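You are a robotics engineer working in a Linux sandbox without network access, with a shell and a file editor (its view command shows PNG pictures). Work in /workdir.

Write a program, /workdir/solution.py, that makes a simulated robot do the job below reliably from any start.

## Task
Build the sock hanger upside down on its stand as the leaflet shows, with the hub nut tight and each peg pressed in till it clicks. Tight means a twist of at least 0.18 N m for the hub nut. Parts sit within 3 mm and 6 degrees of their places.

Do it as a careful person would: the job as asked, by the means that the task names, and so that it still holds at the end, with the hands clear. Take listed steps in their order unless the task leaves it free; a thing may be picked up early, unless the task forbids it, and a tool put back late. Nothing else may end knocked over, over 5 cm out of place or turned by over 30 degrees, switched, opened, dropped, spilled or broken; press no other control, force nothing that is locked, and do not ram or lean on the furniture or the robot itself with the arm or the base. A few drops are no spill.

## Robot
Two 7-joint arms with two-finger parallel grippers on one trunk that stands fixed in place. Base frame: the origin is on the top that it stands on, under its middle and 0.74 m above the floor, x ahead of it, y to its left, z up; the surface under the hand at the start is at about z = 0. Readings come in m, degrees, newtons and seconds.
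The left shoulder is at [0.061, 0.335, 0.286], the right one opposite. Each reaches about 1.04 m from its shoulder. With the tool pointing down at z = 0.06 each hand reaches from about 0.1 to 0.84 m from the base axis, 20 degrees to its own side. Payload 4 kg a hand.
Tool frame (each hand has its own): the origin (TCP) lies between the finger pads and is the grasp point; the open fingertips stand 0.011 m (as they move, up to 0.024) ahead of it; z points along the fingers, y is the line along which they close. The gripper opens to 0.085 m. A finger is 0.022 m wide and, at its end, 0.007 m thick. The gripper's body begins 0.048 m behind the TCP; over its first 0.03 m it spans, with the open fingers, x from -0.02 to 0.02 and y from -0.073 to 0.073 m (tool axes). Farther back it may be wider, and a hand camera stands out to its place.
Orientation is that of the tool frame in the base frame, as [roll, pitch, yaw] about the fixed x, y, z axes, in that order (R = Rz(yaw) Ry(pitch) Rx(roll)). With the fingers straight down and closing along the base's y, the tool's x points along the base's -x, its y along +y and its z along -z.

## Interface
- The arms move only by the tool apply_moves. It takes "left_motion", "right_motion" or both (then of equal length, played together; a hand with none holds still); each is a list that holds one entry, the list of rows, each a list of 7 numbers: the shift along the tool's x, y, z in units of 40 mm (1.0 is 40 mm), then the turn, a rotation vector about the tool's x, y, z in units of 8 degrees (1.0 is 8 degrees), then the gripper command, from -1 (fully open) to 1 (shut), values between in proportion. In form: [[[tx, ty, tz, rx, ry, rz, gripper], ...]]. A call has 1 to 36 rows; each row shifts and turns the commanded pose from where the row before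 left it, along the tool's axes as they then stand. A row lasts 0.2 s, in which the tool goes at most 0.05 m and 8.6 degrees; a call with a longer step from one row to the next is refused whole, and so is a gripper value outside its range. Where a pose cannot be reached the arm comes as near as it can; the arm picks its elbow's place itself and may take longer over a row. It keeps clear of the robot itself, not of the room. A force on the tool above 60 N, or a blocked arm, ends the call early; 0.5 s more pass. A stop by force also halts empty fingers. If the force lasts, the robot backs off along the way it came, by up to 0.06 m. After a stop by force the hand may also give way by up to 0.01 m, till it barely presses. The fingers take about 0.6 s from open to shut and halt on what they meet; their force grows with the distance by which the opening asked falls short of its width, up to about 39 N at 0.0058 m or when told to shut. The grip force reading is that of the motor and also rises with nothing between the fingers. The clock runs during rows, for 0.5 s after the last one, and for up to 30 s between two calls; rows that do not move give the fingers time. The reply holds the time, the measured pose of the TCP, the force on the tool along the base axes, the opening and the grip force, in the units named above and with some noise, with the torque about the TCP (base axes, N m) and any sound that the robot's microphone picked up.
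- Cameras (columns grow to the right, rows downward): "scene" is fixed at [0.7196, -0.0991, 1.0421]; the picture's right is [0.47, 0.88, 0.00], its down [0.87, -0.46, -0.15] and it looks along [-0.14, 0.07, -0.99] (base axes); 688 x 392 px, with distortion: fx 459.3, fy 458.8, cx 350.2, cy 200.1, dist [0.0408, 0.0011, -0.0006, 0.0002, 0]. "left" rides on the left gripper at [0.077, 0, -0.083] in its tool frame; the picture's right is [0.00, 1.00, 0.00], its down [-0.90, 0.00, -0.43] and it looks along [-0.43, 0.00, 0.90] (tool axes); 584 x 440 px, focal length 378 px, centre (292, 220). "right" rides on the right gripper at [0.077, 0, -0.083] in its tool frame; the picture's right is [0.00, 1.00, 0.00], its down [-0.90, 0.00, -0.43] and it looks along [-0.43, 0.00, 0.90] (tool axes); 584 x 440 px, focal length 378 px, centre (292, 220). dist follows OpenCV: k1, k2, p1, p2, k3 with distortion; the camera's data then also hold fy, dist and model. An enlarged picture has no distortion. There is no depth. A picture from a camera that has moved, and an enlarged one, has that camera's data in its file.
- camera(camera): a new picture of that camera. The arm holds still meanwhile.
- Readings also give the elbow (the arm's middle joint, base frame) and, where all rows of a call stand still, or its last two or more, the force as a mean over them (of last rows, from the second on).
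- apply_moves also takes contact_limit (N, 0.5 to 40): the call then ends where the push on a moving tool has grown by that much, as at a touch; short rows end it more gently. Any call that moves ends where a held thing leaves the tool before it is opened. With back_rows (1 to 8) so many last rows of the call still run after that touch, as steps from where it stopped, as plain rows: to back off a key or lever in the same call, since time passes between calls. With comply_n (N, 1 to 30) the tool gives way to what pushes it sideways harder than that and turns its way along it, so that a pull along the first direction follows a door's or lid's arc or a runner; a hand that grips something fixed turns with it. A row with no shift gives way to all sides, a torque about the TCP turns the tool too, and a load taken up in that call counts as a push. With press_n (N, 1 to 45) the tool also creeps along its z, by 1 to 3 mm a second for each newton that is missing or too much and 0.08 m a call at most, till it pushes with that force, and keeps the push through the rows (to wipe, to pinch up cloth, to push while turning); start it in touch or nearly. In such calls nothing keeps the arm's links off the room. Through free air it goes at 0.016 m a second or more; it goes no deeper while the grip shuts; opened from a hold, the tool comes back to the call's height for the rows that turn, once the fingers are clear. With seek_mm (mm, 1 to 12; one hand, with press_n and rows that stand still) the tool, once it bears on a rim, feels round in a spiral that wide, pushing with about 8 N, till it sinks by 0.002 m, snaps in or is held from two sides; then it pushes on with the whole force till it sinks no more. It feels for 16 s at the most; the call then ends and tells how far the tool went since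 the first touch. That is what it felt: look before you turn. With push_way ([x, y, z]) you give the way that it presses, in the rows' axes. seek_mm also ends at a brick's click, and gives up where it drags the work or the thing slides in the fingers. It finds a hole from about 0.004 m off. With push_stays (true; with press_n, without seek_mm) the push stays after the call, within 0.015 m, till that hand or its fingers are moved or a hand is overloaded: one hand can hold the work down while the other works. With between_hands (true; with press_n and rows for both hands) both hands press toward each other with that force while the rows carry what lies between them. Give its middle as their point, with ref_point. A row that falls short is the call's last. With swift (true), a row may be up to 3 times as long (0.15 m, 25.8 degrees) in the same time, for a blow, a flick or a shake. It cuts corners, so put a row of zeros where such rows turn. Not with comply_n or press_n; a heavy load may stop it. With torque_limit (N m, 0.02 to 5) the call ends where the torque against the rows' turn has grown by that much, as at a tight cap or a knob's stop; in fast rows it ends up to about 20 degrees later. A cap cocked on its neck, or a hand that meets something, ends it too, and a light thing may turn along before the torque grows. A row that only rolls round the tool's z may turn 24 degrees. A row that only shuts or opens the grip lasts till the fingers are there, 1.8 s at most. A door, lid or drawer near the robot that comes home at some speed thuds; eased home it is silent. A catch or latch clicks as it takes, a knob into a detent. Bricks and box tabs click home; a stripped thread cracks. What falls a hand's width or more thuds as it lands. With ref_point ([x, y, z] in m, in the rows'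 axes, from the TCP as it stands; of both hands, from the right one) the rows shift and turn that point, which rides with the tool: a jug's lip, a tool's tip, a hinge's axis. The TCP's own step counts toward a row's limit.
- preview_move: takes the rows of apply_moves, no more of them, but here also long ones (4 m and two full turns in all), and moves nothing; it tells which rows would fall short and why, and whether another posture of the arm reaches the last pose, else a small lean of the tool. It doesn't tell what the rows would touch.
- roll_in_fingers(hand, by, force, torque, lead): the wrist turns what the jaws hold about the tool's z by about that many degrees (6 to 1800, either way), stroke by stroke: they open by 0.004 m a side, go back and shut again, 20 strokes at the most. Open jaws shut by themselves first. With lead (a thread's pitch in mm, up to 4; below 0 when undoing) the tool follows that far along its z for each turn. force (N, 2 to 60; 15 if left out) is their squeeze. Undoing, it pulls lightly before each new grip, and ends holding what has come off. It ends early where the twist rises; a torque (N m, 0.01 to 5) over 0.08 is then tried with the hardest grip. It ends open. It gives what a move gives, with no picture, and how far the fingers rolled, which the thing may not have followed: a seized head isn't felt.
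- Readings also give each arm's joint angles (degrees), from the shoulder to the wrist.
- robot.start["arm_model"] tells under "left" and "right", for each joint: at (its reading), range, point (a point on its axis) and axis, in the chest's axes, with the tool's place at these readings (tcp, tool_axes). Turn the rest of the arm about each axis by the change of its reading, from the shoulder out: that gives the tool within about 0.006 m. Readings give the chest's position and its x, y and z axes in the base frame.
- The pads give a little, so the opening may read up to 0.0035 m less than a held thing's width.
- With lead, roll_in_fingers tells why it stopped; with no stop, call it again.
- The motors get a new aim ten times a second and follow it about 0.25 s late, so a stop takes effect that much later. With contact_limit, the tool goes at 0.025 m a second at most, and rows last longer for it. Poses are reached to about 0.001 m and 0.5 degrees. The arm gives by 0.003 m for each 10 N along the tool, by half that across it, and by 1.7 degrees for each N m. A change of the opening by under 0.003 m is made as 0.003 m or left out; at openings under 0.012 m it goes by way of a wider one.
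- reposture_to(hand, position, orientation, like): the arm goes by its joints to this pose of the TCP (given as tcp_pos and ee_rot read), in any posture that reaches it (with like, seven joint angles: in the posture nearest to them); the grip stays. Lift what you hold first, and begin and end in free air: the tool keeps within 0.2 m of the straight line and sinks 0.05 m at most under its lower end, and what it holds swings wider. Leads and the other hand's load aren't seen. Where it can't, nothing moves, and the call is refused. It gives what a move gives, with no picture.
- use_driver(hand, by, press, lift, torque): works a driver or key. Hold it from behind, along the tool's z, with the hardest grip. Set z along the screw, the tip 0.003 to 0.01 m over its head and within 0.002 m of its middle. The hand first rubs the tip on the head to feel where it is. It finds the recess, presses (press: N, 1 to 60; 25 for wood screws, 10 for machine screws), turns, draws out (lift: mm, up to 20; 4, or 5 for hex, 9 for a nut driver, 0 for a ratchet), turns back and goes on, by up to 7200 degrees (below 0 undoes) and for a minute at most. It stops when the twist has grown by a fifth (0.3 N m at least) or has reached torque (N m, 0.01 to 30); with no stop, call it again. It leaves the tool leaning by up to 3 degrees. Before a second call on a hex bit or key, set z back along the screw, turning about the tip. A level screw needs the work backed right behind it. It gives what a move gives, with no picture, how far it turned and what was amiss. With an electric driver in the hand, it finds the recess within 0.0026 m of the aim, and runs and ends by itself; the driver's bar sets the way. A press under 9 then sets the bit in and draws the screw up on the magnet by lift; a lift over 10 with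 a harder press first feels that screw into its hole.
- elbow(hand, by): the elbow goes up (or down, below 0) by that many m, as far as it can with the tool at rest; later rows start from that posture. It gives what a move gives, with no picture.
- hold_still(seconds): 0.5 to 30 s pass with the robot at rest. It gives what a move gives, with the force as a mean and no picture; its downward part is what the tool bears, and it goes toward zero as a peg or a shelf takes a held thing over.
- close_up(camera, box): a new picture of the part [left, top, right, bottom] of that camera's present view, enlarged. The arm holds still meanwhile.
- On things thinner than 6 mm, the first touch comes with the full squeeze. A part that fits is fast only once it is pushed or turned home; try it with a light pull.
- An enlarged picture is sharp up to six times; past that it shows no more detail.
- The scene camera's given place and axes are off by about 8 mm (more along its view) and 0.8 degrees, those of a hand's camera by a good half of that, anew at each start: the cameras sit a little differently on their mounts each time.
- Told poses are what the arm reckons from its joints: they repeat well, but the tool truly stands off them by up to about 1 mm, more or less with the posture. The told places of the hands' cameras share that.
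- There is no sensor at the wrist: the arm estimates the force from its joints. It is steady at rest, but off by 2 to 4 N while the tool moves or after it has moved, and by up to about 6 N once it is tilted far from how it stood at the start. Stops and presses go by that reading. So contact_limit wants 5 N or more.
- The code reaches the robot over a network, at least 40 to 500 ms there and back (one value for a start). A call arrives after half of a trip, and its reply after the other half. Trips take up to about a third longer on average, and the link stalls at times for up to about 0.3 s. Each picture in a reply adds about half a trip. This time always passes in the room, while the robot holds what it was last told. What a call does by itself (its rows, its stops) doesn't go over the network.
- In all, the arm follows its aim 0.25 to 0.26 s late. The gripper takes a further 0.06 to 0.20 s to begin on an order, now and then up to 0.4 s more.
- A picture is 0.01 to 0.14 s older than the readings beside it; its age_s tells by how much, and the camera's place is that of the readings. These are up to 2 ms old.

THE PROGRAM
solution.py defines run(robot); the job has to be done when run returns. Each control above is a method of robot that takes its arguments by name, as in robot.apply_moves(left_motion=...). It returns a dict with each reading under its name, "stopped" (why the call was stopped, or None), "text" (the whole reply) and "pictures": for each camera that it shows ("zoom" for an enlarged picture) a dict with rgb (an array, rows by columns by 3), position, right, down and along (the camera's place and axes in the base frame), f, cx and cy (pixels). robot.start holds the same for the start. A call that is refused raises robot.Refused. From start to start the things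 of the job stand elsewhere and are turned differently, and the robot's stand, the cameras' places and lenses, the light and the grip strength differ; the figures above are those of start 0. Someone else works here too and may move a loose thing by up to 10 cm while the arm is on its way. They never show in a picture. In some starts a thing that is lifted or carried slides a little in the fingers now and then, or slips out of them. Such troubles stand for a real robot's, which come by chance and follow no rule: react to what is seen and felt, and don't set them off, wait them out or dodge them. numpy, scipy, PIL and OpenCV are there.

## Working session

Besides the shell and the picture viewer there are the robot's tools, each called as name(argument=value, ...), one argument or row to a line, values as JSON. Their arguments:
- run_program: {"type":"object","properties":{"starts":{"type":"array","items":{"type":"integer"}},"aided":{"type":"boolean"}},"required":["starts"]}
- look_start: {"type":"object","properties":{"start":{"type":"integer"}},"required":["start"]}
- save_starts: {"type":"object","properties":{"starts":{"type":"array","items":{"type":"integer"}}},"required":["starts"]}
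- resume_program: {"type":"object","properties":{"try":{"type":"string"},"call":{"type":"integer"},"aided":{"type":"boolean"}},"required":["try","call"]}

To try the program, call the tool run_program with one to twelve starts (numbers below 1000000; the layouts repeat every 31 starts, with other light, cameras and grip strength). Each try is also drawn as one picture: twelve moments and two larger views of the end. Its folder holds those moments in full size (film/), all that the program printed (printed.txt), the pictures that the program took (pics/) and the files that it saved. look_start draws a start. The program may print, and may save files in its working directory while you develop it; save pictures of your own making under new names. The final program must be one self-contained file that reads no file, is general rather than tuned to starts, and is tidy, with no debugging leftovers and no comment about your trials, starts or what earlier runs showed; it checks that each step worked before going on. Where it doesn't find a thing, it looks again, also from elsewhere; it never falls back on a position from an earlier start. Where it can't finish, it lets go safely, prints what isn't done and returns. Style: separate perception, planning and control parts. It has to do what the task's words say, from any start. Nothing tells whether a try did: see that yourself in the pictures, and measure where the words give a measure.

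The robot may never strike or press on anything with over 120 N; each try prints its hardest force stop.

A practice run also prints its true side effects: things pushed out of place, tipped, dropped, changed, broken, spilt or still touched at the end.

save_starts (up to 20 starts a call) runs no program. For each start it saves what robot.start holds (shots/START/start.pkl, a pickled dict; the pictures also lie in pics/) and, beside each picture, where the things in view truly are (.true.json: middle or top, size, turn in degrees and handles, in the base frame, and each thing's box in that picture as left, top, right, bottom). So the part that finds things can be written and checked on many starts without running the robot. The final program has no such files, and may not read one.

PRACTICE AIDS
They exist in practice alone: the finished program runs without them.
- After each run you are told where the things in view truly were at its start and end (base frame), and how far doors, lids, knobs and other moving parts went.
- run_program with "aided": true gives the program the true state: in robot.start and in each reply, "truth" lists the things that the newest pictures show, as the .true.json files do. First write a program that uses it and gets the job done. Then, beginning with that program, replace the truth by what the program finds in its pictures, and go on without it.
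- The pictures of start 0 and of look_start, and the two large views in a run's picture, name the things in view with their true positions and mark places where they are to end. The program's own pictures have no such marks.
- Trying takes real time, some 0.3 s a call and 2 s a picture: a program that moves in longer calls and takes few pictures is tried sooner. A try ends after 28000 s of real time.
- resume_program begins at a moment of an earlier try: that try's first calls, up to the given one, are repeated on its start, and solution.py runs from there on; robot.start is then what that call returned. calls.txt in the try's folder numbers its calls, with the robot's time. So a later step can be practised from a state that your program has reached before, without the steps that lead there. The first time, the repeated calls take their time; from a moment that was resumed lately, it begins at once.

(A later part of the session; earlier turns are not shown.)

```bash
cd /workdir; cat src/d_planning.py
```

```text
# =============================================================================
# Planning
# =============================================================================

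STANDOFF = 28 * MM
RELEASE, RECEIVE = 14 * MM, 18 * MM
HIGH = 0.36


@dataclass
class Bench:
    """What is known of the table: where things stand, what lies loose and what is fitted."""

    board: np.ndarray
    leaflet: np.ndarray
    hub: np.ndarray
    loose: list = field(default_factory=list)
    fitted: dict = field(default_factory=dict)

    def ground(self):
        return GROUND.at(self.board)

    def screens(self):
        """What stands up from the table and may hide a part."""
        return [STAND.at(self.board), EASEL.at(self.leaflet)]

    def fixed(self):
        return Solid.union([self.ground(), TRUNK] + self.screens() + self.fitted_solids())

    def obstacles(self, but=None):
        return Solid.union([self.fixed()] + [part.solid() for part in self.loose if part is not but])

    def seat(self, kind, index):
        if kind in PEG_HOLES:
            return peg_seat(self.fitted[ARM, index].pose, kind)
        return seat_on(self.hub, kind, index)

    def hanger_yaw(self):
        """How far the hub is turned from its stand, counterclockwise."""
        return wrap(yaw_of(self.hub[:3, 0]) - yaw_of((self.board @ HUB_ON_BOARD)[:3, 0]), 90)

    def fitted_solids(self, but=()):
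        return [part.solid() for part in self.fitted.values() if part.kind not in but and part not in but]

    def move_board(self, change):
        self.board = change @ self.board
        for part in self.loose:
            part.pose = change @ part.pose

    def move_hanger(self, change):
        self.hub = change @ self.hub
        for part in self.fitted.values():
            part.pose = change @ part.pose

    def move_arms(self, places):
        """Takes the fastened arms, by their numbers, to the given places; the rest of the hanger follows."""
        changes = [inverse(self.hub) @ place @ inverse(self.fitted[ARM, index].pose) @ self.hub
                   for index, place in places.items()]
        self.move_hanger(self.hub @ twist(np.mean([untwist(change) for change in changes], axis=0)) @ inverse(self.hub))
        for index, place in places.items():
            change = place @ inverse(self.fitted[ARM, index].pose)
            for kind in (ARM, *PEG_HOLES):
                if (kind, index) in self.fitted:
                    self.fitted[kind, index].pose = change @ self.fitted[kind, index].pose

    def note(self, view, found):
        """Takes the parts found in a view in place of those that it should have shown."""
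        screens = self.screens() + self.fitted_solids()

        def in_full_view(part):
            points = apply(part.level_frame(), np.outer((-0.4, 0, 0.4), (part.kind.footprint[0], 0, 0)))
            return view.shows(points, screens).all() and angle_between(view.eye - points[1], UP) < 45

        kept = [part for part in self.loose if not in_full_view(part)]
        self.loose = kept + [part for part in found if in_full_view(part) or not any(
            old.kind is part.kind and spacing_on_plan(old.pose, part.pose) < 40 * MM for old in kept)]


class Reach:
    """Where one arm can bring its tool with the elbow up, and how its last joint then stands."""

    def __init__(self, start, side):
        model = start["arm_model"][side]
        shoulder, elbow, wrist = np.array(model["point"])[[1, 3, 5]]
        self.shoulder = start["chest position"] + shoulder @ np.array(start["chest axes"])
        self.upper, self.fore, self.hand = np.linalg.norm([elbow - shoulder, wrist - elbow, model["tcp"] - wrist], axis=1)
        wrist_axis, roll_axis = np.array(model["axis"])[5:] @ np.array(model["tool_axes"]).T
        self.roll_sense = np.sign(roll_axis[2])
        self.roll_zero = model["at"][6] + self.roll_sense * yaw_of(wrist_axis)

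    def joints_at(self, tool):
        """Places of the elbow and the wrist."""
        wrist = tool[:3, 3] - self.hand * tool[:3, 2]
        span, way = np.linalg.norm(wrist - self.shoulder), unit(wrist - self.shoulder)
        along = (span ** 2 + self.upper ** 2 - self.fore ** 2) / (2 * span)
        rise = np.sqrt(max(self.upper ** 2 - along ** 2, 0.0))
        return self.shoulder + along * way + rise * unit(UP - way * way[2]), wrist

    def strain(self, tool):
        """0 for an easy pose, up to 1 at the limit of the arm."""
        elbow, wrist = self.joints_at(tool)
        span = np.linalg.norm(wrist - self.shoulder) / (self.upper + self.fore)
        return float(max(ramp(span, 0.86, 0.98), ramp(span, 0.48, 0.37),
                         ramp(angle_between(wrist - elbow, tool[:3, 2]), 95, 115)))

    def roll(self, tool):
        elbow, wrist = self.joints_at(tool)
        return wrap(self.roll_zero - self.roll_sense * yaw_of(np.cross(wrist - elbow, tool[:3, 2]) @ tool[:3, :3]))

    def effort(self, tool, roll_now):
        """A cost for going to a pose: its strain, the way to roll and a last joint near its limit."""
        strain, roll = self.strain(tool), self.roll(tool)
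        return np.inf if strain >= 1 else 2 * strain + abs(roll - roll_now) / 180 + 1.5 * ramp(abs(roll), 140, 175)

    def extra_roll(self, start, goal, roll_now):
        """A whole turn, if the last joint cannot take the short way round from start to goal; else 0."""
        rolls = [self.roll(tool) for tool in [start] + glide(start, goal)]
        roll = roll_now + wrap(np.diff(rolls)).sum()
        return -360 * self.roll_sense * round((roll - rolls[-1]) / 360) * (abs(roll) > 168)


def glide(start, goal, extra_roll=0.0, step=48 * MM, most_turn=8.4):
    """Poses, one for each row, on the straight way from start to goal."""
    swing = unit(np.cross(start[:3, 2], goal[:3, 2])) * angle_between(start[:3, 2], goal[:3, 2])
    roll = yaw_of(goal[:3, 0] @ (twist([0, 0, 0, *swing]) @ start)[:3, :3]) + extra_roll
    count = int(np.ceil(max(distance(start, goal) / step, np.hypot(np.linalg.norm(swing), roll) / most_turn, 1)))
    return [pose(start[:3, 3] + share * (goal - start)[:3, 3],
                 (twist([0, 0, 0, *swing * share]) @ start @ turn("z", roll * share))[:3, :3])
            for share in np.arange(1, count + 1) / count]


def at_height(tool, height):
    return shift(z=max(height - tool[2, 3], 0.0)) @ tool


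def plan_route(start, goal, body, obstacles, reach, roll_now):
    """Poses from start to goal that keep the body (given in the tool's frame) off the obstacles.

    The way is straight if it can be; else it backs out, crosses at some height and comes in again.
    """
    def clearance(tool):
        return obstacles.near(tool[:3, 3], 0.4).gap(body.at(tool))

    at_start, at_goal = clearance(start), clearance(goal)

    def shortfall(tool):
        wanted = min(18 * MM, at_start + 0.15 * distance(tool, start), at_goal + 0.15 * distance(tool, goal))
        return max(wanted - 1.5 * MM - clearance(tool), 5 * MM * (reach.strain(tool) >= 1), 0.0)

    options, extra_roll = [], reach.extra_roll(start, goal, roll_now)
    for out, back, height in itertools.product((0, 0.05, 0.11), (0, 0.05, 0.11), (-1, 0, 0.16, 0.2, 0.25, 0.31, HIGH)):
        first, last = start @ shift(z=-out), goal @ shift(z=-back)
        height = height if height < 0 else max(height, first[2, 3], last[2, 3])
        corners = [start, first, at_height(first, height), at_height(last, height), last, goal]
        options.append([leg for leg in zip(corners, corners[1:], (0, 0, extra_roll, 0, 0))
                        if leg[2] or not np.allclose(leg[0], leg[1], atol=1e-5)])
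    best, least = [], np.inf
    for legs in sorted(options, key=lambda legs: sum(distance(a, b) + 0.03 for a, b, _ in legs)):
        worst = 0.0
        for tool in (tool for leg in legs for tool in glide(*leg, step=24 * MM)):
            worst = max(worst, shortfall(tool))
            if worst >= least:
                break
        if worst < least:
            best, least = legs, worst
        if least == 0:
            break
    return [tool for leg in best for tool in glide(*leg) + [leg[1]]] or [goal]


def plan_look(spot, yaws, reach, roll_now, bench, rise=0.12):
    """A tool pose from which the hand camera sees a spot, or None. The first yaws are preferred."""
    obstacles = bench.obstacles()
    screens = Solid.union(bench.screens() + bench.fitted_solids())
    around = spot + np.array([(0, 0, 0)] + [0.025 * heading(yaw) for yaw in range(0, 360, 60)])
    toward_shoulder = unit((reach.shoulder - spot) * [1, 1, 0])
    options = []
    for (rank, yaw), higher, lean in itertools.product(enumerate(yaws), (0, 0.04, 0.08, 0.13), (0, 20)):
        way = unit(-UP - np.tan(np.radians(lean)) * toward_shoulder)
        tool = frame(spot - way * (rise + higher), way, heading(yaw))
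        hidden = screens.hides(around, (tool @ CAMERA_ON_TOOL)[:3, 3]).mean()
        options.append((reach.effort(tool, roll_now) + 0.7 * (rank // 2) + 15 * higher + lean / 15 + 4 * hidden, tool))
    return next((tool for cost, tool in sorted(options, key=lambda option: option[0])
                 if cost < np.inf and obstacles.gap(gripper(FULL_OPENING).at(tool)) > 15 * MM), None)


# ----- Grasps -----

@dataclass
class Grasp:
    tool: np.ndarray
    opening: float
    load: Load
    cost: float


def grip_sites(part):
    """Where the jaws may be laid on a part: a frame (z into it, y across it), the width, a cost."""
    place = part.pose
    if part.kind is NUT:
        site, width = (tool_down((0, 0, 9 * MM), 0), NUT.width) if place[2, 2] > 0 else (shift(z=2 * MM), 58 * MM)
        return [(place @ site @ turn("z", yaw), width, 0.0) for yaw in range(0, 180, 30)]
    length, usual_top, other_top = (0, 2, 1) if part.kind is ARM else (2, 0, 1)
    top = usual_top if abs(place[2, usual_top]) > abs(place[2, other_top]) else other_top
    middle = frame(place[:3, 3], -np.sign(place[2, top]) * place[:3, top], place[:3, length])
    if part.kind is ARM:
        width = ARM.width if top == usual_top else 12 * MM
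        return [(middle @ shift(x=x * MM, z=-1 * MM), width, abs(x) / 30) for x in (0, 12, -12, 26, -26, 40, -40, 54, -54)]
    width = part.kind.width if top == usual_top else 15 * MM
    across = [(middle @ shift(x=x * MM), width, abs(x - 7) / 15) for x in (7, 3, 10, -4, -12, -20, -28)]
    lengthwise = [(middle @ turn("z", 90) @ shift(x=x * MM), 2 * PEG_HALF_LENGTH, 5 + abs(x) / 6) for x in (0, 4, -4, 7, -7)]
    return across + lengthwise + [(middle @ shift(x=27 * MM), 16.5 * MM, 3.0)]


def is_ready(load):
    """Whether a part is held so that it can be fitted."""
    most_shift, most_tilt = load.kind.leeway
    offsets = [load.in_hand @ grip for grip in load.kind.grips]
    return any(np.hypot(*offset[:2, 3]) <= most_shift and abs(offset[2, 3]) <= most_shift + 3 * MM
               and angle_between(offset[:3, 2], UP) <= most_tilt and offset[0, 0] > 0.8 for offset in offsets)


def taking_poses(load):
    """Poses, in the holding tool's frame, from which the other hand can take the load ready to be fitted."""
    holder = Solid.union([gripper(load.width), gripper(load.width + RELEASE)])
    taker = Solid.union([gripper(load.kind.width), gripper(load.kind.width + RECEIVE)])
    options = []
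    for tool in (load.in_hand @ grip for grip in load.kind.grips):
        if (angle_between(tool[:3, 2], UP) > 50 and all(angle(tool, option) > 1 for option in options)
                and holder.gap(taker.at(tool)) > 0.5 * MM):
            options.append(tool)
    return options


def detour_cost(load):
    """What a hold costs in further handling."""
    if is_ready(load):
        return 0.0
    if taking_poses(load):
        return 0.0 if load.kind in PEG_HOLES else 6.0
    return 9.0


def plan_grasp(part, obstacles, reach, roll_now, failed=(), judge=detour_cost, most_cost=np.inf):
    """The best grasp of a loose part that leaves the fingers some room, or None.

    The tool may pitch about its closing line, and lean across a narrow part, which then rolls
    into line with the pads.
    """
    obstacles = obstacles.near(part.pose[:3, 3], 0.25)
    with_part = Solid.union([obstacles, part.solid()])
    stances = []
    for (site, width, cost), flip, pitch, lean in itertools.product(
            grip_sites(part), (0, 180), (0, 14, -14, 28, -28), (0, 10, -10, 19, -19)):
        if lean and width > ARM.width:
            continue
        tilted = turn("y", pitch) @ shift(z=-fingertip(width))
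        square, stance = (site @ turn("z", flip) @ turn("x", by) @ tilted for by in (0, lean))
        cost += abs(pitch) / 14 + abs(lean) / 6 + angle_between(stance[:3, 2], -UP) / 30 + reach.effort(stance, roll_now)
        cost += 3 * sum(distance(stance, tool) < 9 * MM and angle(stance, tool) < 8 for tool in failed)
        stances.append((cost, stance, inverse(square) @ part.pose, width))
    best = None
    for cost, stance, in_hand, width in sorted(stances, key=lambda option: option[0]):
        if cost >= most_cost:
            break
        if obstacles.gap(gripper(width + 4 * MM).at(shift(z=4 * MM) @ stance @ shift(z=-1.5 * MM))) < 1.2 * MM:
            continue
        cost += judge(Load(part.kind, shift(z=-4 * MM) @ in_hand, width))
        for depth, slack in itertools.product((4.5, 2.5, 0.5, -1.5), (14, 9, 6, 4)):
            total = cost + (4.5 - depth) ** 2 / 12
            if total + (5 - min(slack / 2, 5)) ** 2 / 2 >= most_cost:
                continue
            tool, opening = stance @ shift(z=depth * MM), width + slack * MM
            jaws = gripper(opening)
            room = min(with_part.gap(jaws.at(shift(z=4 * MM) @ tool)) / MM, 5.0)
            total += (5 - room) ** 2 / 2
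            if (room >= 1.2 and total < most_cost and obstacles.gap(gripper(width).at(tool)) > 0.5 * MM
                    and all(with_part.gap(jaws.at(tool @ shift(z=-back * MM))) > 0.5 * MM for back in (0, 15, 35, 60))):
                best, most_cost = Grasp(tool, opening, Load(part.kind, shift(z=-depth * MM) @ in_hand, width), total), total
    return best


def beyond_board(point, board):
    """How far a point lies outside the board's outline; below 0 inside."""
    return float((np.abs(apply(inverse(board), point))[:2] - SLAB.max(axis=0)[:2]).max())


def plan_drag(part, bench, reach, roll_now):
    """Where to set the shut fingers on a hemmed-in part, and the shift that draws it clear; or None."""
    level, solid = part.level_frame(), part.solid()
    fixed, obstacles = bench.fixed().near(level[:3, 3], 0.35), bench.obstacles(but=part).near(level[:3, 3], 0.35)
    sides = obstacles.some(obstacles.corners[..., 2].max(axis=1) > solid.corners[..., 2].min() + 5 * MM)
    snug = min(fixed.gap(solid.at(shift(z=3 * MM))), 0.0) - 0.5 * MM
    pulls = []
    for yaw, length in itertools.product(range(0, 360, 15), (14, 30, 50, 75)):
        pull = heading(yaw) * length * MM
        outside = beyond_board(level[:3, 3] + pull, bench.board)
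        if (outside < max(22 * MM, beyond_board(level[:3, 3], bench.board)) and all(
                fixed.gap(solid.at(pose(pull * share + 3 * MM * UP))) > snug for share in (0.15, 0.3, 0.5, 0.75, 1))):
            freedom = min(sides.gap(solid.at(pose(pull))), 50 * MM) / MM
            pulls.append((length / 8 - freedom + 25 * ramp(outside, -25 * MM, 10 * MM), pull))
    top = min(solid.corners[..., 2].max(), level[2, 3] + 15 * MM) - level[2, 3]
    for _, pull in sorted(pulls, key=lambda option: option[0])[:12]:
        touches = []
        for along, yaw, lean in itertools.product((0, 0.2, -0.2), range(0, 360, 30), (0, 15, 30)):
            way = unit(-UP - np.tan(np.radians(lean)) * unit(pull))
            tip = apply(level, (along * part.kind.footprint[0], 0, top))
            tool = frame(tip - way * fingertip(0), way, heading(yaw))
            touches.append((reach.effort(tool, roll_now) + lean / 10 + 4 * abs(along), tool))
        for cost, tool in sorted(touches, key=lambda option: option[0]):
            stops = [tool @ shift(z=-STANDOFF)] + [pose(pull * share) @ tool for share in (0, 0.5, 1)]
            if cost < np.inf and all(fixed.gap(gripper(0).at(shift(z=6 * MM) @ stop)) > 4 * MM for stop in stops):
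                return tool, pull
    return None


def plan_put_aside(load, bench, reach, roll_now, next_reaches):
    """A tool pose that lays the load on a free spot of the board, where one of next_reaches gets it; or None."""
    obstacles = Solid.union([bench.obstacles(), HANGER.at(bench.board @ HUB_ON_BOARD)])
    sides = obstacles.some(obstacles.corners[..., 2].max(axis=1) > bench.board[2, 3] + BOARD_TOP + 4 * MM)
    hold = min((lie @ inverse(load.in_hand) for lie in load.kind.lies), key=lambda tool: tool[2, 2])
    if angle_between(hold[:3, 2], -UP) > 45:
        # A part that is held end on is set down aslant, so that it comes to lie flat.
        holds = [tool_down((0, 0, 0), 0) @ turn("y", by) @ shift(*-load.in_hand[:3, 3]) for by in (-45, 45)]
        hold = min(holds, key=lambda tool: np.ptp(load.kind.solid.at(tool @ load.in_hand).corners[..., 2])
                   - 0.005 * tool[2, 0])
    solid = load.kind.solid.at(hold @ load.in_hand)
    rise = BOARD_TOP - solid.corners[..., 2].min()
    spots = apply(bench.board, [(x, y, rise) for x in np.arange(-0.3, 0.31, 0.02) for y in np.arange(-0.12, 0.121, 0.02)])
    options = []
    for spot in spots[sides.ranges(spots).min(axis=0) > 18 * MM]:
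        next_strain = min(other.strain(tool_down(spot, 0)) for other in next_reaches)
        for place in (flat_pose(spot, yaw) for yaw in range(0, 360, 45)):
            cost = reach.effort(place @ hold, roll_now) + 2 * next_strain + 20 * (next_strain > 0.9)
            if cost < np.inf:
                cost += 8 * ramp(sides.near(spot, 0.12).gap(solid.at(place)), 50 * MM, 0)
                options.append((cost + 4 * ramp(beyond_board(spot, bench.board), -75 * MM, -25 * MM) ** 2, place @ hold))
    jaws = gripper(min(load.width + RELEASE, FULL_OPENING))
    return next((tool for _, tool in sorted(options, key=lambda option: option[0])
                 if all(sides.gap(jaws.at(tool @ shift(z=-back))) > 6 * MM for back in (0, 0.03, 0.06))), None)


def plan_handover(load, giver, taker, giver_roll, taker_roll, here, bench):
    """The giver's tool pose and the taker's relative to it, low over the board; or None.

    The two tools form a V, each on the side of its own shoulder.
    """
    obstacles = bench.obstacles()
    giving = Solid.union([gripper(load.width + RELEASE), load.kind.solid.at(load.in_hand)])
    taking = gripper(load.kind.width + RECEIVE)
    options = []
    for other in taking_poses(load):
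        vee = frame(load.in_hand[:3, 3], unit(UP + other[:3, 2] + [1e-3, 0, 0]), UP - other[:3, 2])
        for along, height, swing in itertools.product((-0.22, -0.11, 0, 0.11, 0.22), (0.1, 0.15, 0.2, 0.25), (0, 25, -25)):
            place = tool_down(apply(bench.board, (along, 0, height)), yaw_of(taker.shoulder - giver.shoulder) + swing)
            tool = place @ inverse(vee)
            cost = giver.effort(tool, giver_roll) + taker.effort(tool @ other, taker_roll)
            options.append((cost + 8 * height + 4 * spacing_on_plan(place, here) + abs(swing) / 40, tool, other))
    return next(((tool, other) for cost, tool, other in sorted(options, key=lambda option: option[0])
                 if cost < np.inf and all(obstacles.gap(body.at(place @ shift(z=-back))) > 20 * MM for back in (0, 0.07)
                                          for body, place in ((giving, tool), (taking, tool @ other)))), None)
```

```bash
cd /workdir; cat src/e_control.py
```

```text
# =============================================================================
# Control
# =============================================================================

class Mishap(Exception):
    """A step went wrong in a way that another attempt may mend."""


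class Lost(Mishap):
    """The hanger does not show where it was thought to be."""


class Unfinished(Exception):
    """The job cannot be finished."""


class Link:
    """The robot's controls and its newest readings."""

    def __init__(self, robot):
        self.robot, self.readings, self.sounds = robot, dict(robot.start), ""

    def call(self, control, **arguments):
        try:
            reply = getattr(self.robot, control)(**arguments)
        except self.robot.Refused as refusal:
            raise Mishap(f"{control} was refused: {refusal}") from refusal
        self.readings.update(reply)
        self.sounds += str(reply.get("heard") or "")
        return reply

    def heard_click(self):
        """Whether something has clicked home since this was last asked."""
        sounds, self.sounds = self.sounds, ""
        return "snap" in sounds or "click" in sounds


class Hand:
    """One arm with its gripper and camera. aim is the pose that it was last told to take."""

    ROW_SHIFT, ROW_TURN, MOST_ROWS = 40 * MM, 8.0, 36
    GIVE = 0.55 * MM  # for each newton
    REST_POSTURE = (0.0, 30.0, -20.0, 80.0, 0.0, 70.0)

    def __init__(self, link, side):
        self.link, self.side = link, side
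        self.reach = Reach(link.robot.start, side)
        self.lens = View(link.robot.start["pictures"][side])
        self.correction = SAME
        self.aim, self.opening, self.load = self.tool, self.gap, None

    def reading(self, name):
        return self.link.readings[f"{self.side}_{name}"]

    @property
    def tool(self):
        return pose(self.reading("tcp_pos"), Rotation.from_euler("xyz", self.reading("ee_rot"), degrees=True).as_matrix())

    @property
    def gap(self):
        return min(self.reading("finger_gap"), FULL_OPENING)

    @property
    def roll(self):
        return self.reading("joint angles")[6]

    def held(self):
        return Part(self.load.kind, self.tool @ self.load.in_hand)

    def body(self):
        """The gripper and its load, in the tool's frame."""
        if self.load:
            return Solid.union([gripper(self.load.width), self.load.kind.solid.at(self.load.in_hand)])
        return Solid.union([gripper(self.gap), gripper(self.opening)])

    # ----- Pictures -----

    def view(self):
        return View(self.link.call("camera", camera=self.side)["pictures"][self.side], self.correction, self.gap)

    def zoom(self, points, margin=12 * MM):
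        """An enlarged picture that holds the points."""
        local = apply(inverse(self.tool @ CAMERA_ON_TOOL @ self.correction), np.reshape(points, (-1, 3)))
        pixels, size = self.lens.pixels(local), np.array(self.lens.tones.shape[1::-1])
        spans = np.ptp(pixels, axis=0) + 2 * margin * self.lens.focal / max(local[:, 2].min(), 0.05)
        half = size / 2 * np.clip((spans / size).max(), 1 / 5, 1)
        middle = np.clip((pixels.min(axis=0) + pixels.max(axis=0)) / 2, half, size - half)
        frame_box = [int(value) for value in (*(middle - half), *(middle + half))]
        picture = self.link.call("close_up", camera=self.side, box=frame_box)["pictures"]["zoom"]
        return View(picture, self.correction, self.gap)

    # ----- Motion -----

    def play(self, poses, **options):
        """Runs the tool through the poses, one row each. Returns why it stopped early, or None."""
        scale = [self.ROW_SHIFT] * 3 + [self.ROW_TURN] * 3
        rows = [[*(untwist(inverse(before) @ after) / scale).tolist(), float(1 - 2 * self.opening / FULL_OPENING)]
                for before, after in zip([self.aim] + poses, poses)]
        for first in range(0, len(rows), self.MOST_ROWS):
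            last = min(first + self.MOST_ROWS, len(rows))
            stopped = self.link.call("apply_moves", **{f"{self.side}_motion": [rows[first:last]]}, **options)["stopped"]
            self.aim = self.tool if stopped else poses[last - 1]
            if self.load and self.gap < 3 * MM:
                raise Mishap(f"the {self.load.kind.name} slipped out of the {self.side} hand")
            if stopped:
                return stopped
        return None

    def is_at(self, goal, most_shift=2.5 * MM, most_turn=1.5):
        return distance(self.tool, goal) < most_shift and angle(self.tool, goal) < most_turn

    def slide(self, goal, exact=False):
        """A short straight move through free air."""
        for _ in range(3 if exact else 2):
            self.play(glide(self.aim, goal) + [goal])
            if self.is_at(goal, 0.6 * MM, 0.8) if exact else self.is_at(goal):
                return
            self.aim = self.tool
        if not self.is_at(goal, 5 * MM, 3):
            raise Mishap(f"the {self.side} hand was held up")

    def travel(self, goal, obstacles, opening=None):
        """A move on a planned route. If the arm falls short, it tries again from another posture."""
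        if opening is not None:
            if abs(opening - self.gap) > 3 * MM and obstacles.gap(gripper(opening).at(self.aim)) < 4 * MM:
                self.slide(self.aim @ shift(z=-50 * MM))
            self.opening = opening
        for attempt in range(4):
            if attempt == 2:
                self.change_posture(at_height(goal, HIGH), obstacles)
            self.play(plan_route(self.aim, goal, self.body(), obstacles, self.reach, self.roll))
            if self.is_at(goal):
                return
            self.aim = self.tool
        raise Mishap(f"the {self.side} hand cannot get to its place")

    def change_posture(self, goal, obstacles):
        """Rises, then goes to a high pose by the joints, in the usual elbow-up posture."""
        top = at_height(self.aim, HIGH)
        self.play(plan_route(self.aim, top, self.body(), obstacles, self.reach, self.roll))
        self.link.call("reposture_to", hand=self.side, position=goal[:3, 3].tolist(),
                       orientation=Rotation.from_matrix(goal[:3, :3]).as_euler("xyz", degrees=True).tolist(),
                       like=[*self.REST_POSTURE, float(np.clip(self.reach.roll(goal), -170, 170))])
        self.aim = self.tool

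    def feel(self, goal, near_enough=2 * MM):
        """Goes toward goal until it touches something. Returns how far it stayed short."""
        way = unit(goal[:3, 3] - self.aim[:3, 3])
        for limit in (6, 7):
            stopped = self.play(glide(self.aim, goal) + [goal], contact_limit=limit)
            short = float((goal - self.tool)[:3, 3] @ way)
            if not stopped or short < near_enough:
                break
        return short

    def press(self, force, way):
        """Pushes along a direction, then eases off. Returns whether something was heard to click home."""
        unloaded = np.array(self.reading("ft_force"))
        self.play([self.aim] * 8, press_n=force, push_way=(way @ self.aim[:3, :3]).tolist())
        for _ in range(3):
            push = float((unloaded - self.reading("ft_force")) @ way)
            if push < 3:
                break
            self.aim = self.tool
            self.play(glide(self.aim, pose(-way * push * self.GIVE) @ self.aim))
        self.aim = self.tool
        return self.link.heard_click()

    def turn_against(self, degrees, torque):
        """Turns about the tool's axis until the twist has grown by torque. Returns whether it did."""
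        return bool(self.play(glide(self.aim, self.aim @ turn("z", degrees), most_turn=2), torque_limit=torque))

    # ----- Fingers -----

    def set_opening(self, opening):
        self.opening = float(np.clip(opening, 0, FULL_OPENING))
        self.play([self.aim])

    def shut_on(self, width):
        """Shuts the jaws. Returns whether something of about that width is between them."""
        self.set_opening(0)
        return abs(self.gap - width) < 3.5 * MM + 0.1 * width

    def release(self):
        self.load = None
        self.set_opening(self.gap + RELEASE)
```

```bash
cd /workdir; sed -n 1,340p src/f_job.py
```

```text
# =============================================================================
# The job
# =============================================================================

PARKING = (0.45, 0.42, 0.33)
UNSEEN = Solid([box(-2000, 2000, -2000, 2000, -50, 275)])
HUB_PLAY = 5.0
NUT_TORQUE, THREAD_PITCH_MM = 0.4, 1.25
PEG_FORCES = (36, 44)
PROBES_MM = ((0, 0), (-1.5, 0), (1.5, 0), (0, 1.4), (0, -1.4), (3, 0), (-3, 0))
HOVER = {ARM: 30 * MM, NUT: 85 * MM, YELLOW_PEG: 32 * MM, RED_PEG: 32 * MM}
SURE = 0.5
"""The least share of its edges that a part must show to count as found."""


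class Job:
    def __init__(self, robot):
        self.link = Link(robot)
        self.hands = [Hand(self.link, side) for side in ("left", "right")]
        self.bench, self.boards = None, {}
        self.failed_grasps, self.setbacks = [], []
        self.next_hands = self.hands
        self.nut_tight, self.unclicked = False, []

    def build(self):
        self.persist(self.find_the_bench)
        for hand in self.hands:
            self.persist(self.calibrate, hand)
        self.persist(self.clear_the_stand, attempts=14)
        self.persist(self.turn_hub_to_its_stop)
        self.fit_all(ARM, recheck=True)
        self.fit_all(NUT)
        self.persist(self.tighten_nut)
        self.persist(self.straighten)
        for kind in PEG_HOLES:
            self.fit_all(kind)
        self.persist(self.check_the_hanger)

    def persist(self, step, *arguments, attempts=8):
        """Runs a step, and after a mishap runs it again with empty hands."""
        last = None
        for _ in range(attempts):
            try:
                self.empty_hands()
                if isinstance(last, Lost):
                    self.take_stock()
                return step(*arguments)
            except Mishap as mishap:
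                last = mishap
                print(f"Trying again: {mishap}.")
        raise Unfinished(str(last))

    def left_to_do(self):
        fitted = self.bench.fitted if self.bench else {}
        counts = {kind: kind.count - sum(key[0] is kind for key in fitted) for kind in KINDS}
        return ([f"fit {count} x {kind.name}" for kind, count in counts.items() if count]
                + ["tighten the hub nut"] * (not self.nut_tight)
                + [f"press {kind.name} {index + 1} in till it clicks" for kind, index in self.unclicked])

    # ----- The two hands -----

    def partner(self, hand):
        return self.hands[hand is self.hands[0]]

    def obstacles(self):
        return self.bench.obstacles() if self.bench else UNSEEN

    def parking_pose(self, hand):
        place = np.multiply(PARKING, (1, np.sign(hand.reach.shoulder[1]), 1))
        return min((tool_down(place, yaw) for yaw in range(0, 360, 10)), key=lambda tool: hand.reach.effort(tool, hand.roll))

    def park(self, hand):
        goal = self.parking_pose(hand)
        if distance(hand.aim, goal) > 0.01:
            other = self.partner(hand)
            hand.travel(goal, Solid.union([self.obstacles(), other.body().at(other.tool)]))
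        if hand.reading("joint angles")[1] < -10:
            hand.change_posture(at_height(goal, HIGH), self.obstacles())

    def hand_for(self, spot):
        """The hand that works most easily over a spot, with the other one out of its way."""
        hand = min(self.hands, key=lambda hand: np.linalg.norm(hand.reach.shoulder - spot) + 0.3 * np.linalg.norm(hand.aim[:3, 3] - spot))
        self.park(self.partner(hand))
        return hand

    def empty_hands(self):
        for hand in self.hands:
            if hand.load and hand.gap < 3 * MM:
                below = flat_pose([*hand.held().pose[:2, 3], 19 * MM], 0)
                self.bench.loose.append(Part(hand.load.kind, below @ hand.load.kind.lies[0], 0.6))
                hand.release()
        for hand in self.hands:
            if hand.load:
                self.park(self.partner(hand))
                self.put_aside(hand)

    def let_go(self):
        """Lays down whatever is held and takes both hands away."""
        self.next_hands = self.hands
        for step in [self.empty_hands] * 2 + [lambda hand=hand: self.park(hand) for hand in self.hands]:
            try:
                step()
            except Mishap as mishap:
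                print(f"While letting go: {mishap}.")

    # ----- Finding things -----

    def scene_view(self):
        for hand in self.hands:
            self.park(hand)
        return View(self.link.call("camera", camera="scene")["pictures"]["scene"])

    def find_the_bench(self):
        view = self.scene_view()
        board, score = find_board(view)
        for hand in self.hands:
            if score < SURE:
                hand.travel(tool_down((0.5, 0.4 * hand.reach.shoulder[1], 0.45), 180), UNSEEN)
                view = hand.view()
                board, score = find_board(view)
        if score < SURE:
            raise Mishap("the work board was not found")
        leaflet, _ = find_leaflet(view, board)
        level = flat_pose([*board[:2, 3], 0], yaw_of(board[:3, 0]))
        self.bench = Bench(level, level @ inverse(board) @ leaflet, level @ HUB_ON_BOARD)
        self.note_scene(view, board)

    def note_scene(self, view, board_as_seen):
        view.pose = self.bench.board @ inverse(board_as_seen) @ view.pose
        self.note(view)

    def note(self, view):
        bench = self.bench
        bench.note(view, find_parts(view, bench.board, [EASEL.at(bench.leaflet)], bench.fitted.values()))

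    def calibrate(self, hand):
        """Looks at the stand from four sides, to learn where it is and how the hand's camera sits."""
        bench = self.bench
        self.park(self.partner(hand))
        over = bench.hub[:3, 3] + 0.125 * UP
        middle = min(range(0, 360, 10), key=lambda yaw: abs(hand.reach.roll(tool_down(over, yaw))))
        tools = sorted((tool_down(over, middle + side) for side in (-90, 0, 90)),
                       key=lambda tool: abs(hand.reach.roll(tool) - 90 * np.sign(hand.roll)))
        way = unit(-UP + 0.5 * unit((over - hand.reach.shoulder) * [1, 1, 0]))
        views = []
        for tool in tools + [frame(bench.hub[:3, 3] - 0.135 * way, way, tools[-1][:3, 0])]:
            hand.travel(tool, bench.obstacles(), FULL_OPENING)
            views.append(hand.view())
        correction, board, hub, score = calibrate(views, bench.board)
        if score < SURE:
            raise Mishap(f"the {hand.side} camera did not find the stand")
        change = board @ inverse(bench.board)
        bench.move_board(change)
        bench.leaflet, bench.hub = change @ bench.leaflet, hub
        hand.correction, self.boards[hand] = correction, board

    def take_stock(self):
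        """Finds the board and the hanger again, in case they have been pushed."""
        bench = self.bench
        hand, view = self.view_of_hanger(0.2)
        rough = search_pose(view, BOARD, self.boards[hand], 30 * MM, 2 * MM, (0, -2, 2), bench.fitted_solids())
        board, score = fit_pose([view], BOARD, rough, (2, 2, 0.5, 0, 0, 1), NEAR, bench.fitted_solids())
        if score > SURE:
            change = board @ inverse(self.boards[hand])
            bench.move_board(change)
            self.boards = {who: change @ place for who, place in self.boards.items()}
        quarters = wrap(yaw_of(bench.hub[:3, 0]) - yaw_of((bench.board @ HUB_ON_BOARD)[:3, 0])) - bench.hanger_yaw()
        shape, but = (CROSS, [ARM]) if (NUT, 0) in bench.fitted else (HUB, [])
        hub = search_pose(view, shape, bench.board @ HUB_ON_BOARD @ turn("z", quarters), 4 * MM, 1 * MM,
                          range(-6, 7), bench.fitted_solids(but))
        bench.move_hanger(hub @ inverse(bench.hub))

    def look_at(self, hand, spot, yaws=range(0, 360, 45), rise=0.12):
        bench = self.bench
        tool = plan_look(spot, yaws, hand.reach, hand.roll, bench, rise)
        if tool is None:
            raise Mishap(f"the {hand.side} hand finds no place to look from")
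        hand.travel(tool, bench.obstacles(), FULL_OPENING)
        view = hand.view()
        board, score = fit_pose([view], BOARD, self.boards[hand], (1, 1, 0.5, 0, 0, 0.2), FINE, bench.fitted_solids())
        bench.board = board if score > SURE else self.boards[hand]
        self.note(view)
        return view

    def search(self, kind):
        """Looks for a missing part with the scene camera, then close by with the hands' cameras."""
        bench = self.bench
        view = self.scene_view()
        self.note_scene(view, fit_pose([view], BOARD, bench.board, (15, 15, 12, 0.7, 0.7, 1), (20, 14, 10, 7, 5, 4, 3))[0])
        for x, y in [(0, 0), (0, -0.1), (0.1, 0), (0, 0.1), (-0.1, 0)] + list(itertools.product((-0.4, -0.24, 0.24, 0.4), (-0.1, 0.12))):
            if self.candidates(kind):
                return
            spot = apply(bench.board, (x, y, BOARD_TOP))
            hand = self.hand_for(spot)
            if plan_look(spot, range(0, 360, 45), hand.reach, hand.roll, bench, 0.2) is not None:
                self.look_at(hand, spot, rise=0.2)
        if not self.candidates(kind):
            raise Mishap(f"no loose {kind.name} was found")

    def setbacks_at(self, part, hand=None):
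        return sum(kind is part.kind and spacing_on_plan(place, part.pose) < 25 * MM and hand in (None, who)
                   for kind, place, who in self.setbacks)

    def candidates(self, kind):
        return [part for part in self.bench.loose if part.kind is kind and self.setbacks_at(part) < 2 + 4 * (part.score > 0.7)]

    def choose(self, parts, wanted_hands):
        """The easiest of the parts to go for, and the hand to do it."""
        def cost(hand, part):
            spot = part.pose[:3, 3]
            way = unit(-UP + 0.4 * unit((spot - hand.reach.shoulder) * [1, 1, 0]))
            upright, leaning = (hand.reach.strain(frame(spot, z, (1, 0, 0))) for z in (-UP, way))
            return (3 * upright + 30 * (min(upright, leaning) > 0.95) + 4 * (hand not in wanted_hands) - 10 * part.score
                    + 2 * self.setbacks_at(part, hand) + 2 * np.linalg.norm(hand.reach.shoulder - spot))

        hand, part = min(itertools.product(self.hands, parts), key=lambda pair: cost(*pair))
        self.park(self.partner(hand))
        return hand, part

    def inspect(self, hand, part):
        """Finds a part again from close by, and with it what lies round it."""
        bench, kind = self.bench, part.kind
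        self.setbacks.append((kind, part.pose, hand))
        for _ in range(3):
            level = part.level_frame()
            yaws = range(0, 360, 45) if kind is NUT else [yaw_of(level[:3, 0]) + by for by in (0, 180, 90, 270, 45, 225, 135, 315)]
            view = self.look_at(hand, level[:3, 3], yaws)
            near = sorted((other for other in bench.loose if other.kind is kind and other is not part),
                          key=lambda other: spacing_on_plan(other.pose, level))
            if not near or not 45 * MM < spacing_on_plan(near[0].pose, level) < 0.14 or part in bench.loose:
                break
            part = near[0]
        close = [other for other in bench.loose if spacing_on_plan(other.pose, level) < (other.kind.footprint[0] + kind.footprint[0]) / 2 + 20 * MM]
        views = [view, hand.zoom(apply(level, box(-50, 50, -50, 50, 0, 0)), kind.footprint[0] / 5)]
        bench.loose = [other for other in bench.loose if other not in close]
        found = self.settle(views, close)
        if not any(other.kind is kind for other in found) and spacing_on_plan(level, bench.hub) < 0.18:
            found = self.settle(views, [other for other in find_parts(view, bench.board, [], bench.fitted.values(), 0.092)
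                                        if other.kind is kind and spacing_on_plan(other.pose, bench.hub) < 0.14])
        found = [other for other in found if other.kind is kind]
        if not found:
            raise Mishap(f"the {kind.name} is not where it was seen")
        return min(found, key=lambda other: spacing_on_plan(other.pose, level))

    def settle(self, views, rough_parts):
        """Locates rough parts exactly and enters those that prove real. Returns them."""
        bench, found = self.bench, []
        screens = [STAND.at(bench.board)] + bench.fitted_solids()
        for part in sorted((locate(views, rough, bench.fixed(), screens) for rough in rough_parts), key=lambda part: -part.score):
            if part.score > SURE and all(other.solid().gap(part.solid()) > -5 * MM for other in found + list(bench.fitted.values())):
                found.append(part)
        bench.loose += found
        return found

    # ----- Handling -----

    def pick(self, hand, part, judge=detour_cost):
        """Grasps a located part and lifts it. One that is hemmed in is drawn clear instead."""
        bench = self.bench
        obstacles = bench.obstacles(but=part)
        grasp = plan_grasp(part, obstacles, hand.reach, hand.roll, self.failed_grasps, judge, most_cost=19)
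        if grasp is None or grasp.cost - judge(grasp.load) > 10:
            drag = plan_drag(part, bench, hand.reach, hand.roll)
            if drag:
                self.drag(hand, part, *drag)
                raise Mishap(f"the {part.kind.name} had to be drawn clear first")
        if grasp is None:
            raise Mishap(f"the {hand.side} hand finds no grasp on the {part.kind.name}")
        tool = self.approach(hand, part, grasp.tool, grasp.opening)
        self.failed_grasps.append(tool)
        short = hand.feel(tool)
        if short > 3.5 * MM or not hand.shut_on(grasp.load.width):
            hand.set_opening(grasp.opening)
            hand.slide(tool @ shift(z=-STANDOFF))
            raise Mishap(f"the fingers missed the {part.kind.name}")
        self.failed_grasps.pop()
        bench.loose.remove(part)
        hand.load = Load(part.kind, shift(z=short) @ grasp.load.in_hand, grasp.load.width)
        hand.slide(hand.aim @ shift(z=-STANDOFF))

    def approach(self, hand, part, tool, opening):
        """Stops short of a tool pose on a part and looks once more. Returns that pose, corrected."""
        hand.travel(tool @ shift(z=-STANDOFF), self.obstacles(), opening)
        view = hand.zoom(part.solid().corners)
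        seen, score = fit_pose([view], part.kind.shape, part.pose, (2, 2, 0.3, 0, 0, 2 * (part.kind is not NUT)), FINE,
                               [STAND.at(self.bench.board)] + self.bench.fitted_solids(), SAME)
        if score < 0.42 or distance(seen, part.pose) > 4 * MM:
            raise Mishap(f"the {part.kind.name} has moved")
        tool, part.pose = seen @ inverse(part.pose) @ tool, seen
        hand.slide(tool @ shift(z=-0.6 * STANDOFF), exact=True)
        return tool

    def drag(self, hand, part, tool, pull):
        hand.travel(tool @ shift(z=-STANDOFF), self.obstacles(), 0.0)
        if hand.feel(tool @ shift(z=5 * MM), 9 * MM) < 12 * MM:
            down = shift(z=-4 * hand.GIVE) @ hand.aim
            hand.play([down] + glide(down, pose(pull) @ down, step=6 * MM), contact_limit=20)
            part.pose = pose(pull) @ part.pose
        hand.slide(hand.aim @ shift(z=-STANDOFF))

    def put_aside(self, hand):
        """Lays the load on a free spot, from where it can be grasped anew."""
        bench = self.bench
        tool = plan_put_aside(hand.load, bench, hand.reach, hand.roll, [other.reach for other in self.next_hands])
        if tool is None:
            raise Mishap(f"there is no room to lay down the {hand.load.kind.name}")
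        hand.travel(shift(z=STANDOFF) @ tool, bench.obstacles())
        hand.feel(shift(z=-12 * MM) @ tool, 16 * MM)
        bench.loose.append(hand.held())
        hand.release()
        hand.slide(hand.aim @ shift(z=-STANDOFF))

    def check_load(self, hand, view):
        load, score = fit_load(view, hand.tool, hand.load)
        if score < 0.45:
            raise Mishap(f"the {load.kind.name} does not sit in the {hand.side} hand as it should")
        hand.load = load

    def hand_over(self, giver, taker):
        bench = self.bench
        plan = plan_handover(giver.load, giver.reach, taker.reach, giver.roll, taker.roll, giver.aim, bench)
        if plan is None:
            raise Mishap(f"the {giver.load.kind.name} needs another grip")
        tool, planned = plan
        giver.travel(tool, bench.obstacles())
        self.check_load(giver, giver.zoom(giver.held().solid().corners))
        kind, options = giver.load.kind, taking_poses(giver.load)
        if not options or angle(min(options, key=lambda option: angle(option, planned)), planned) > 35:
            raise Mishap(f"the {kind.name} has slid too far to be passed over")
        grip = giver.tool @ min(options, key=lambda option: angle(option, planned))
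        taker.travel(grip @ shift(z=-40 * MM), Solid.union([bench.obstacles(), giver.body().at(giver.tool)]), kind.width + RECEIVE)
        if taker.feel(grip) > 4 * MM or not taker.shut_on(kind.width):
            taker.set_opening(kind.width + RECEIVE)
            taker.slide(grip @ shift(z=-60 * MM))
            raise Mishap(f"the {taker.side} hand missed the {kind.name}")
        taker.load = Load(kind, inverse(taker.tool) @ giver.held().pose, kind.width)
        giver.release()
        giver.slide(giver.aim @ shift(z=-60 * MM))
```

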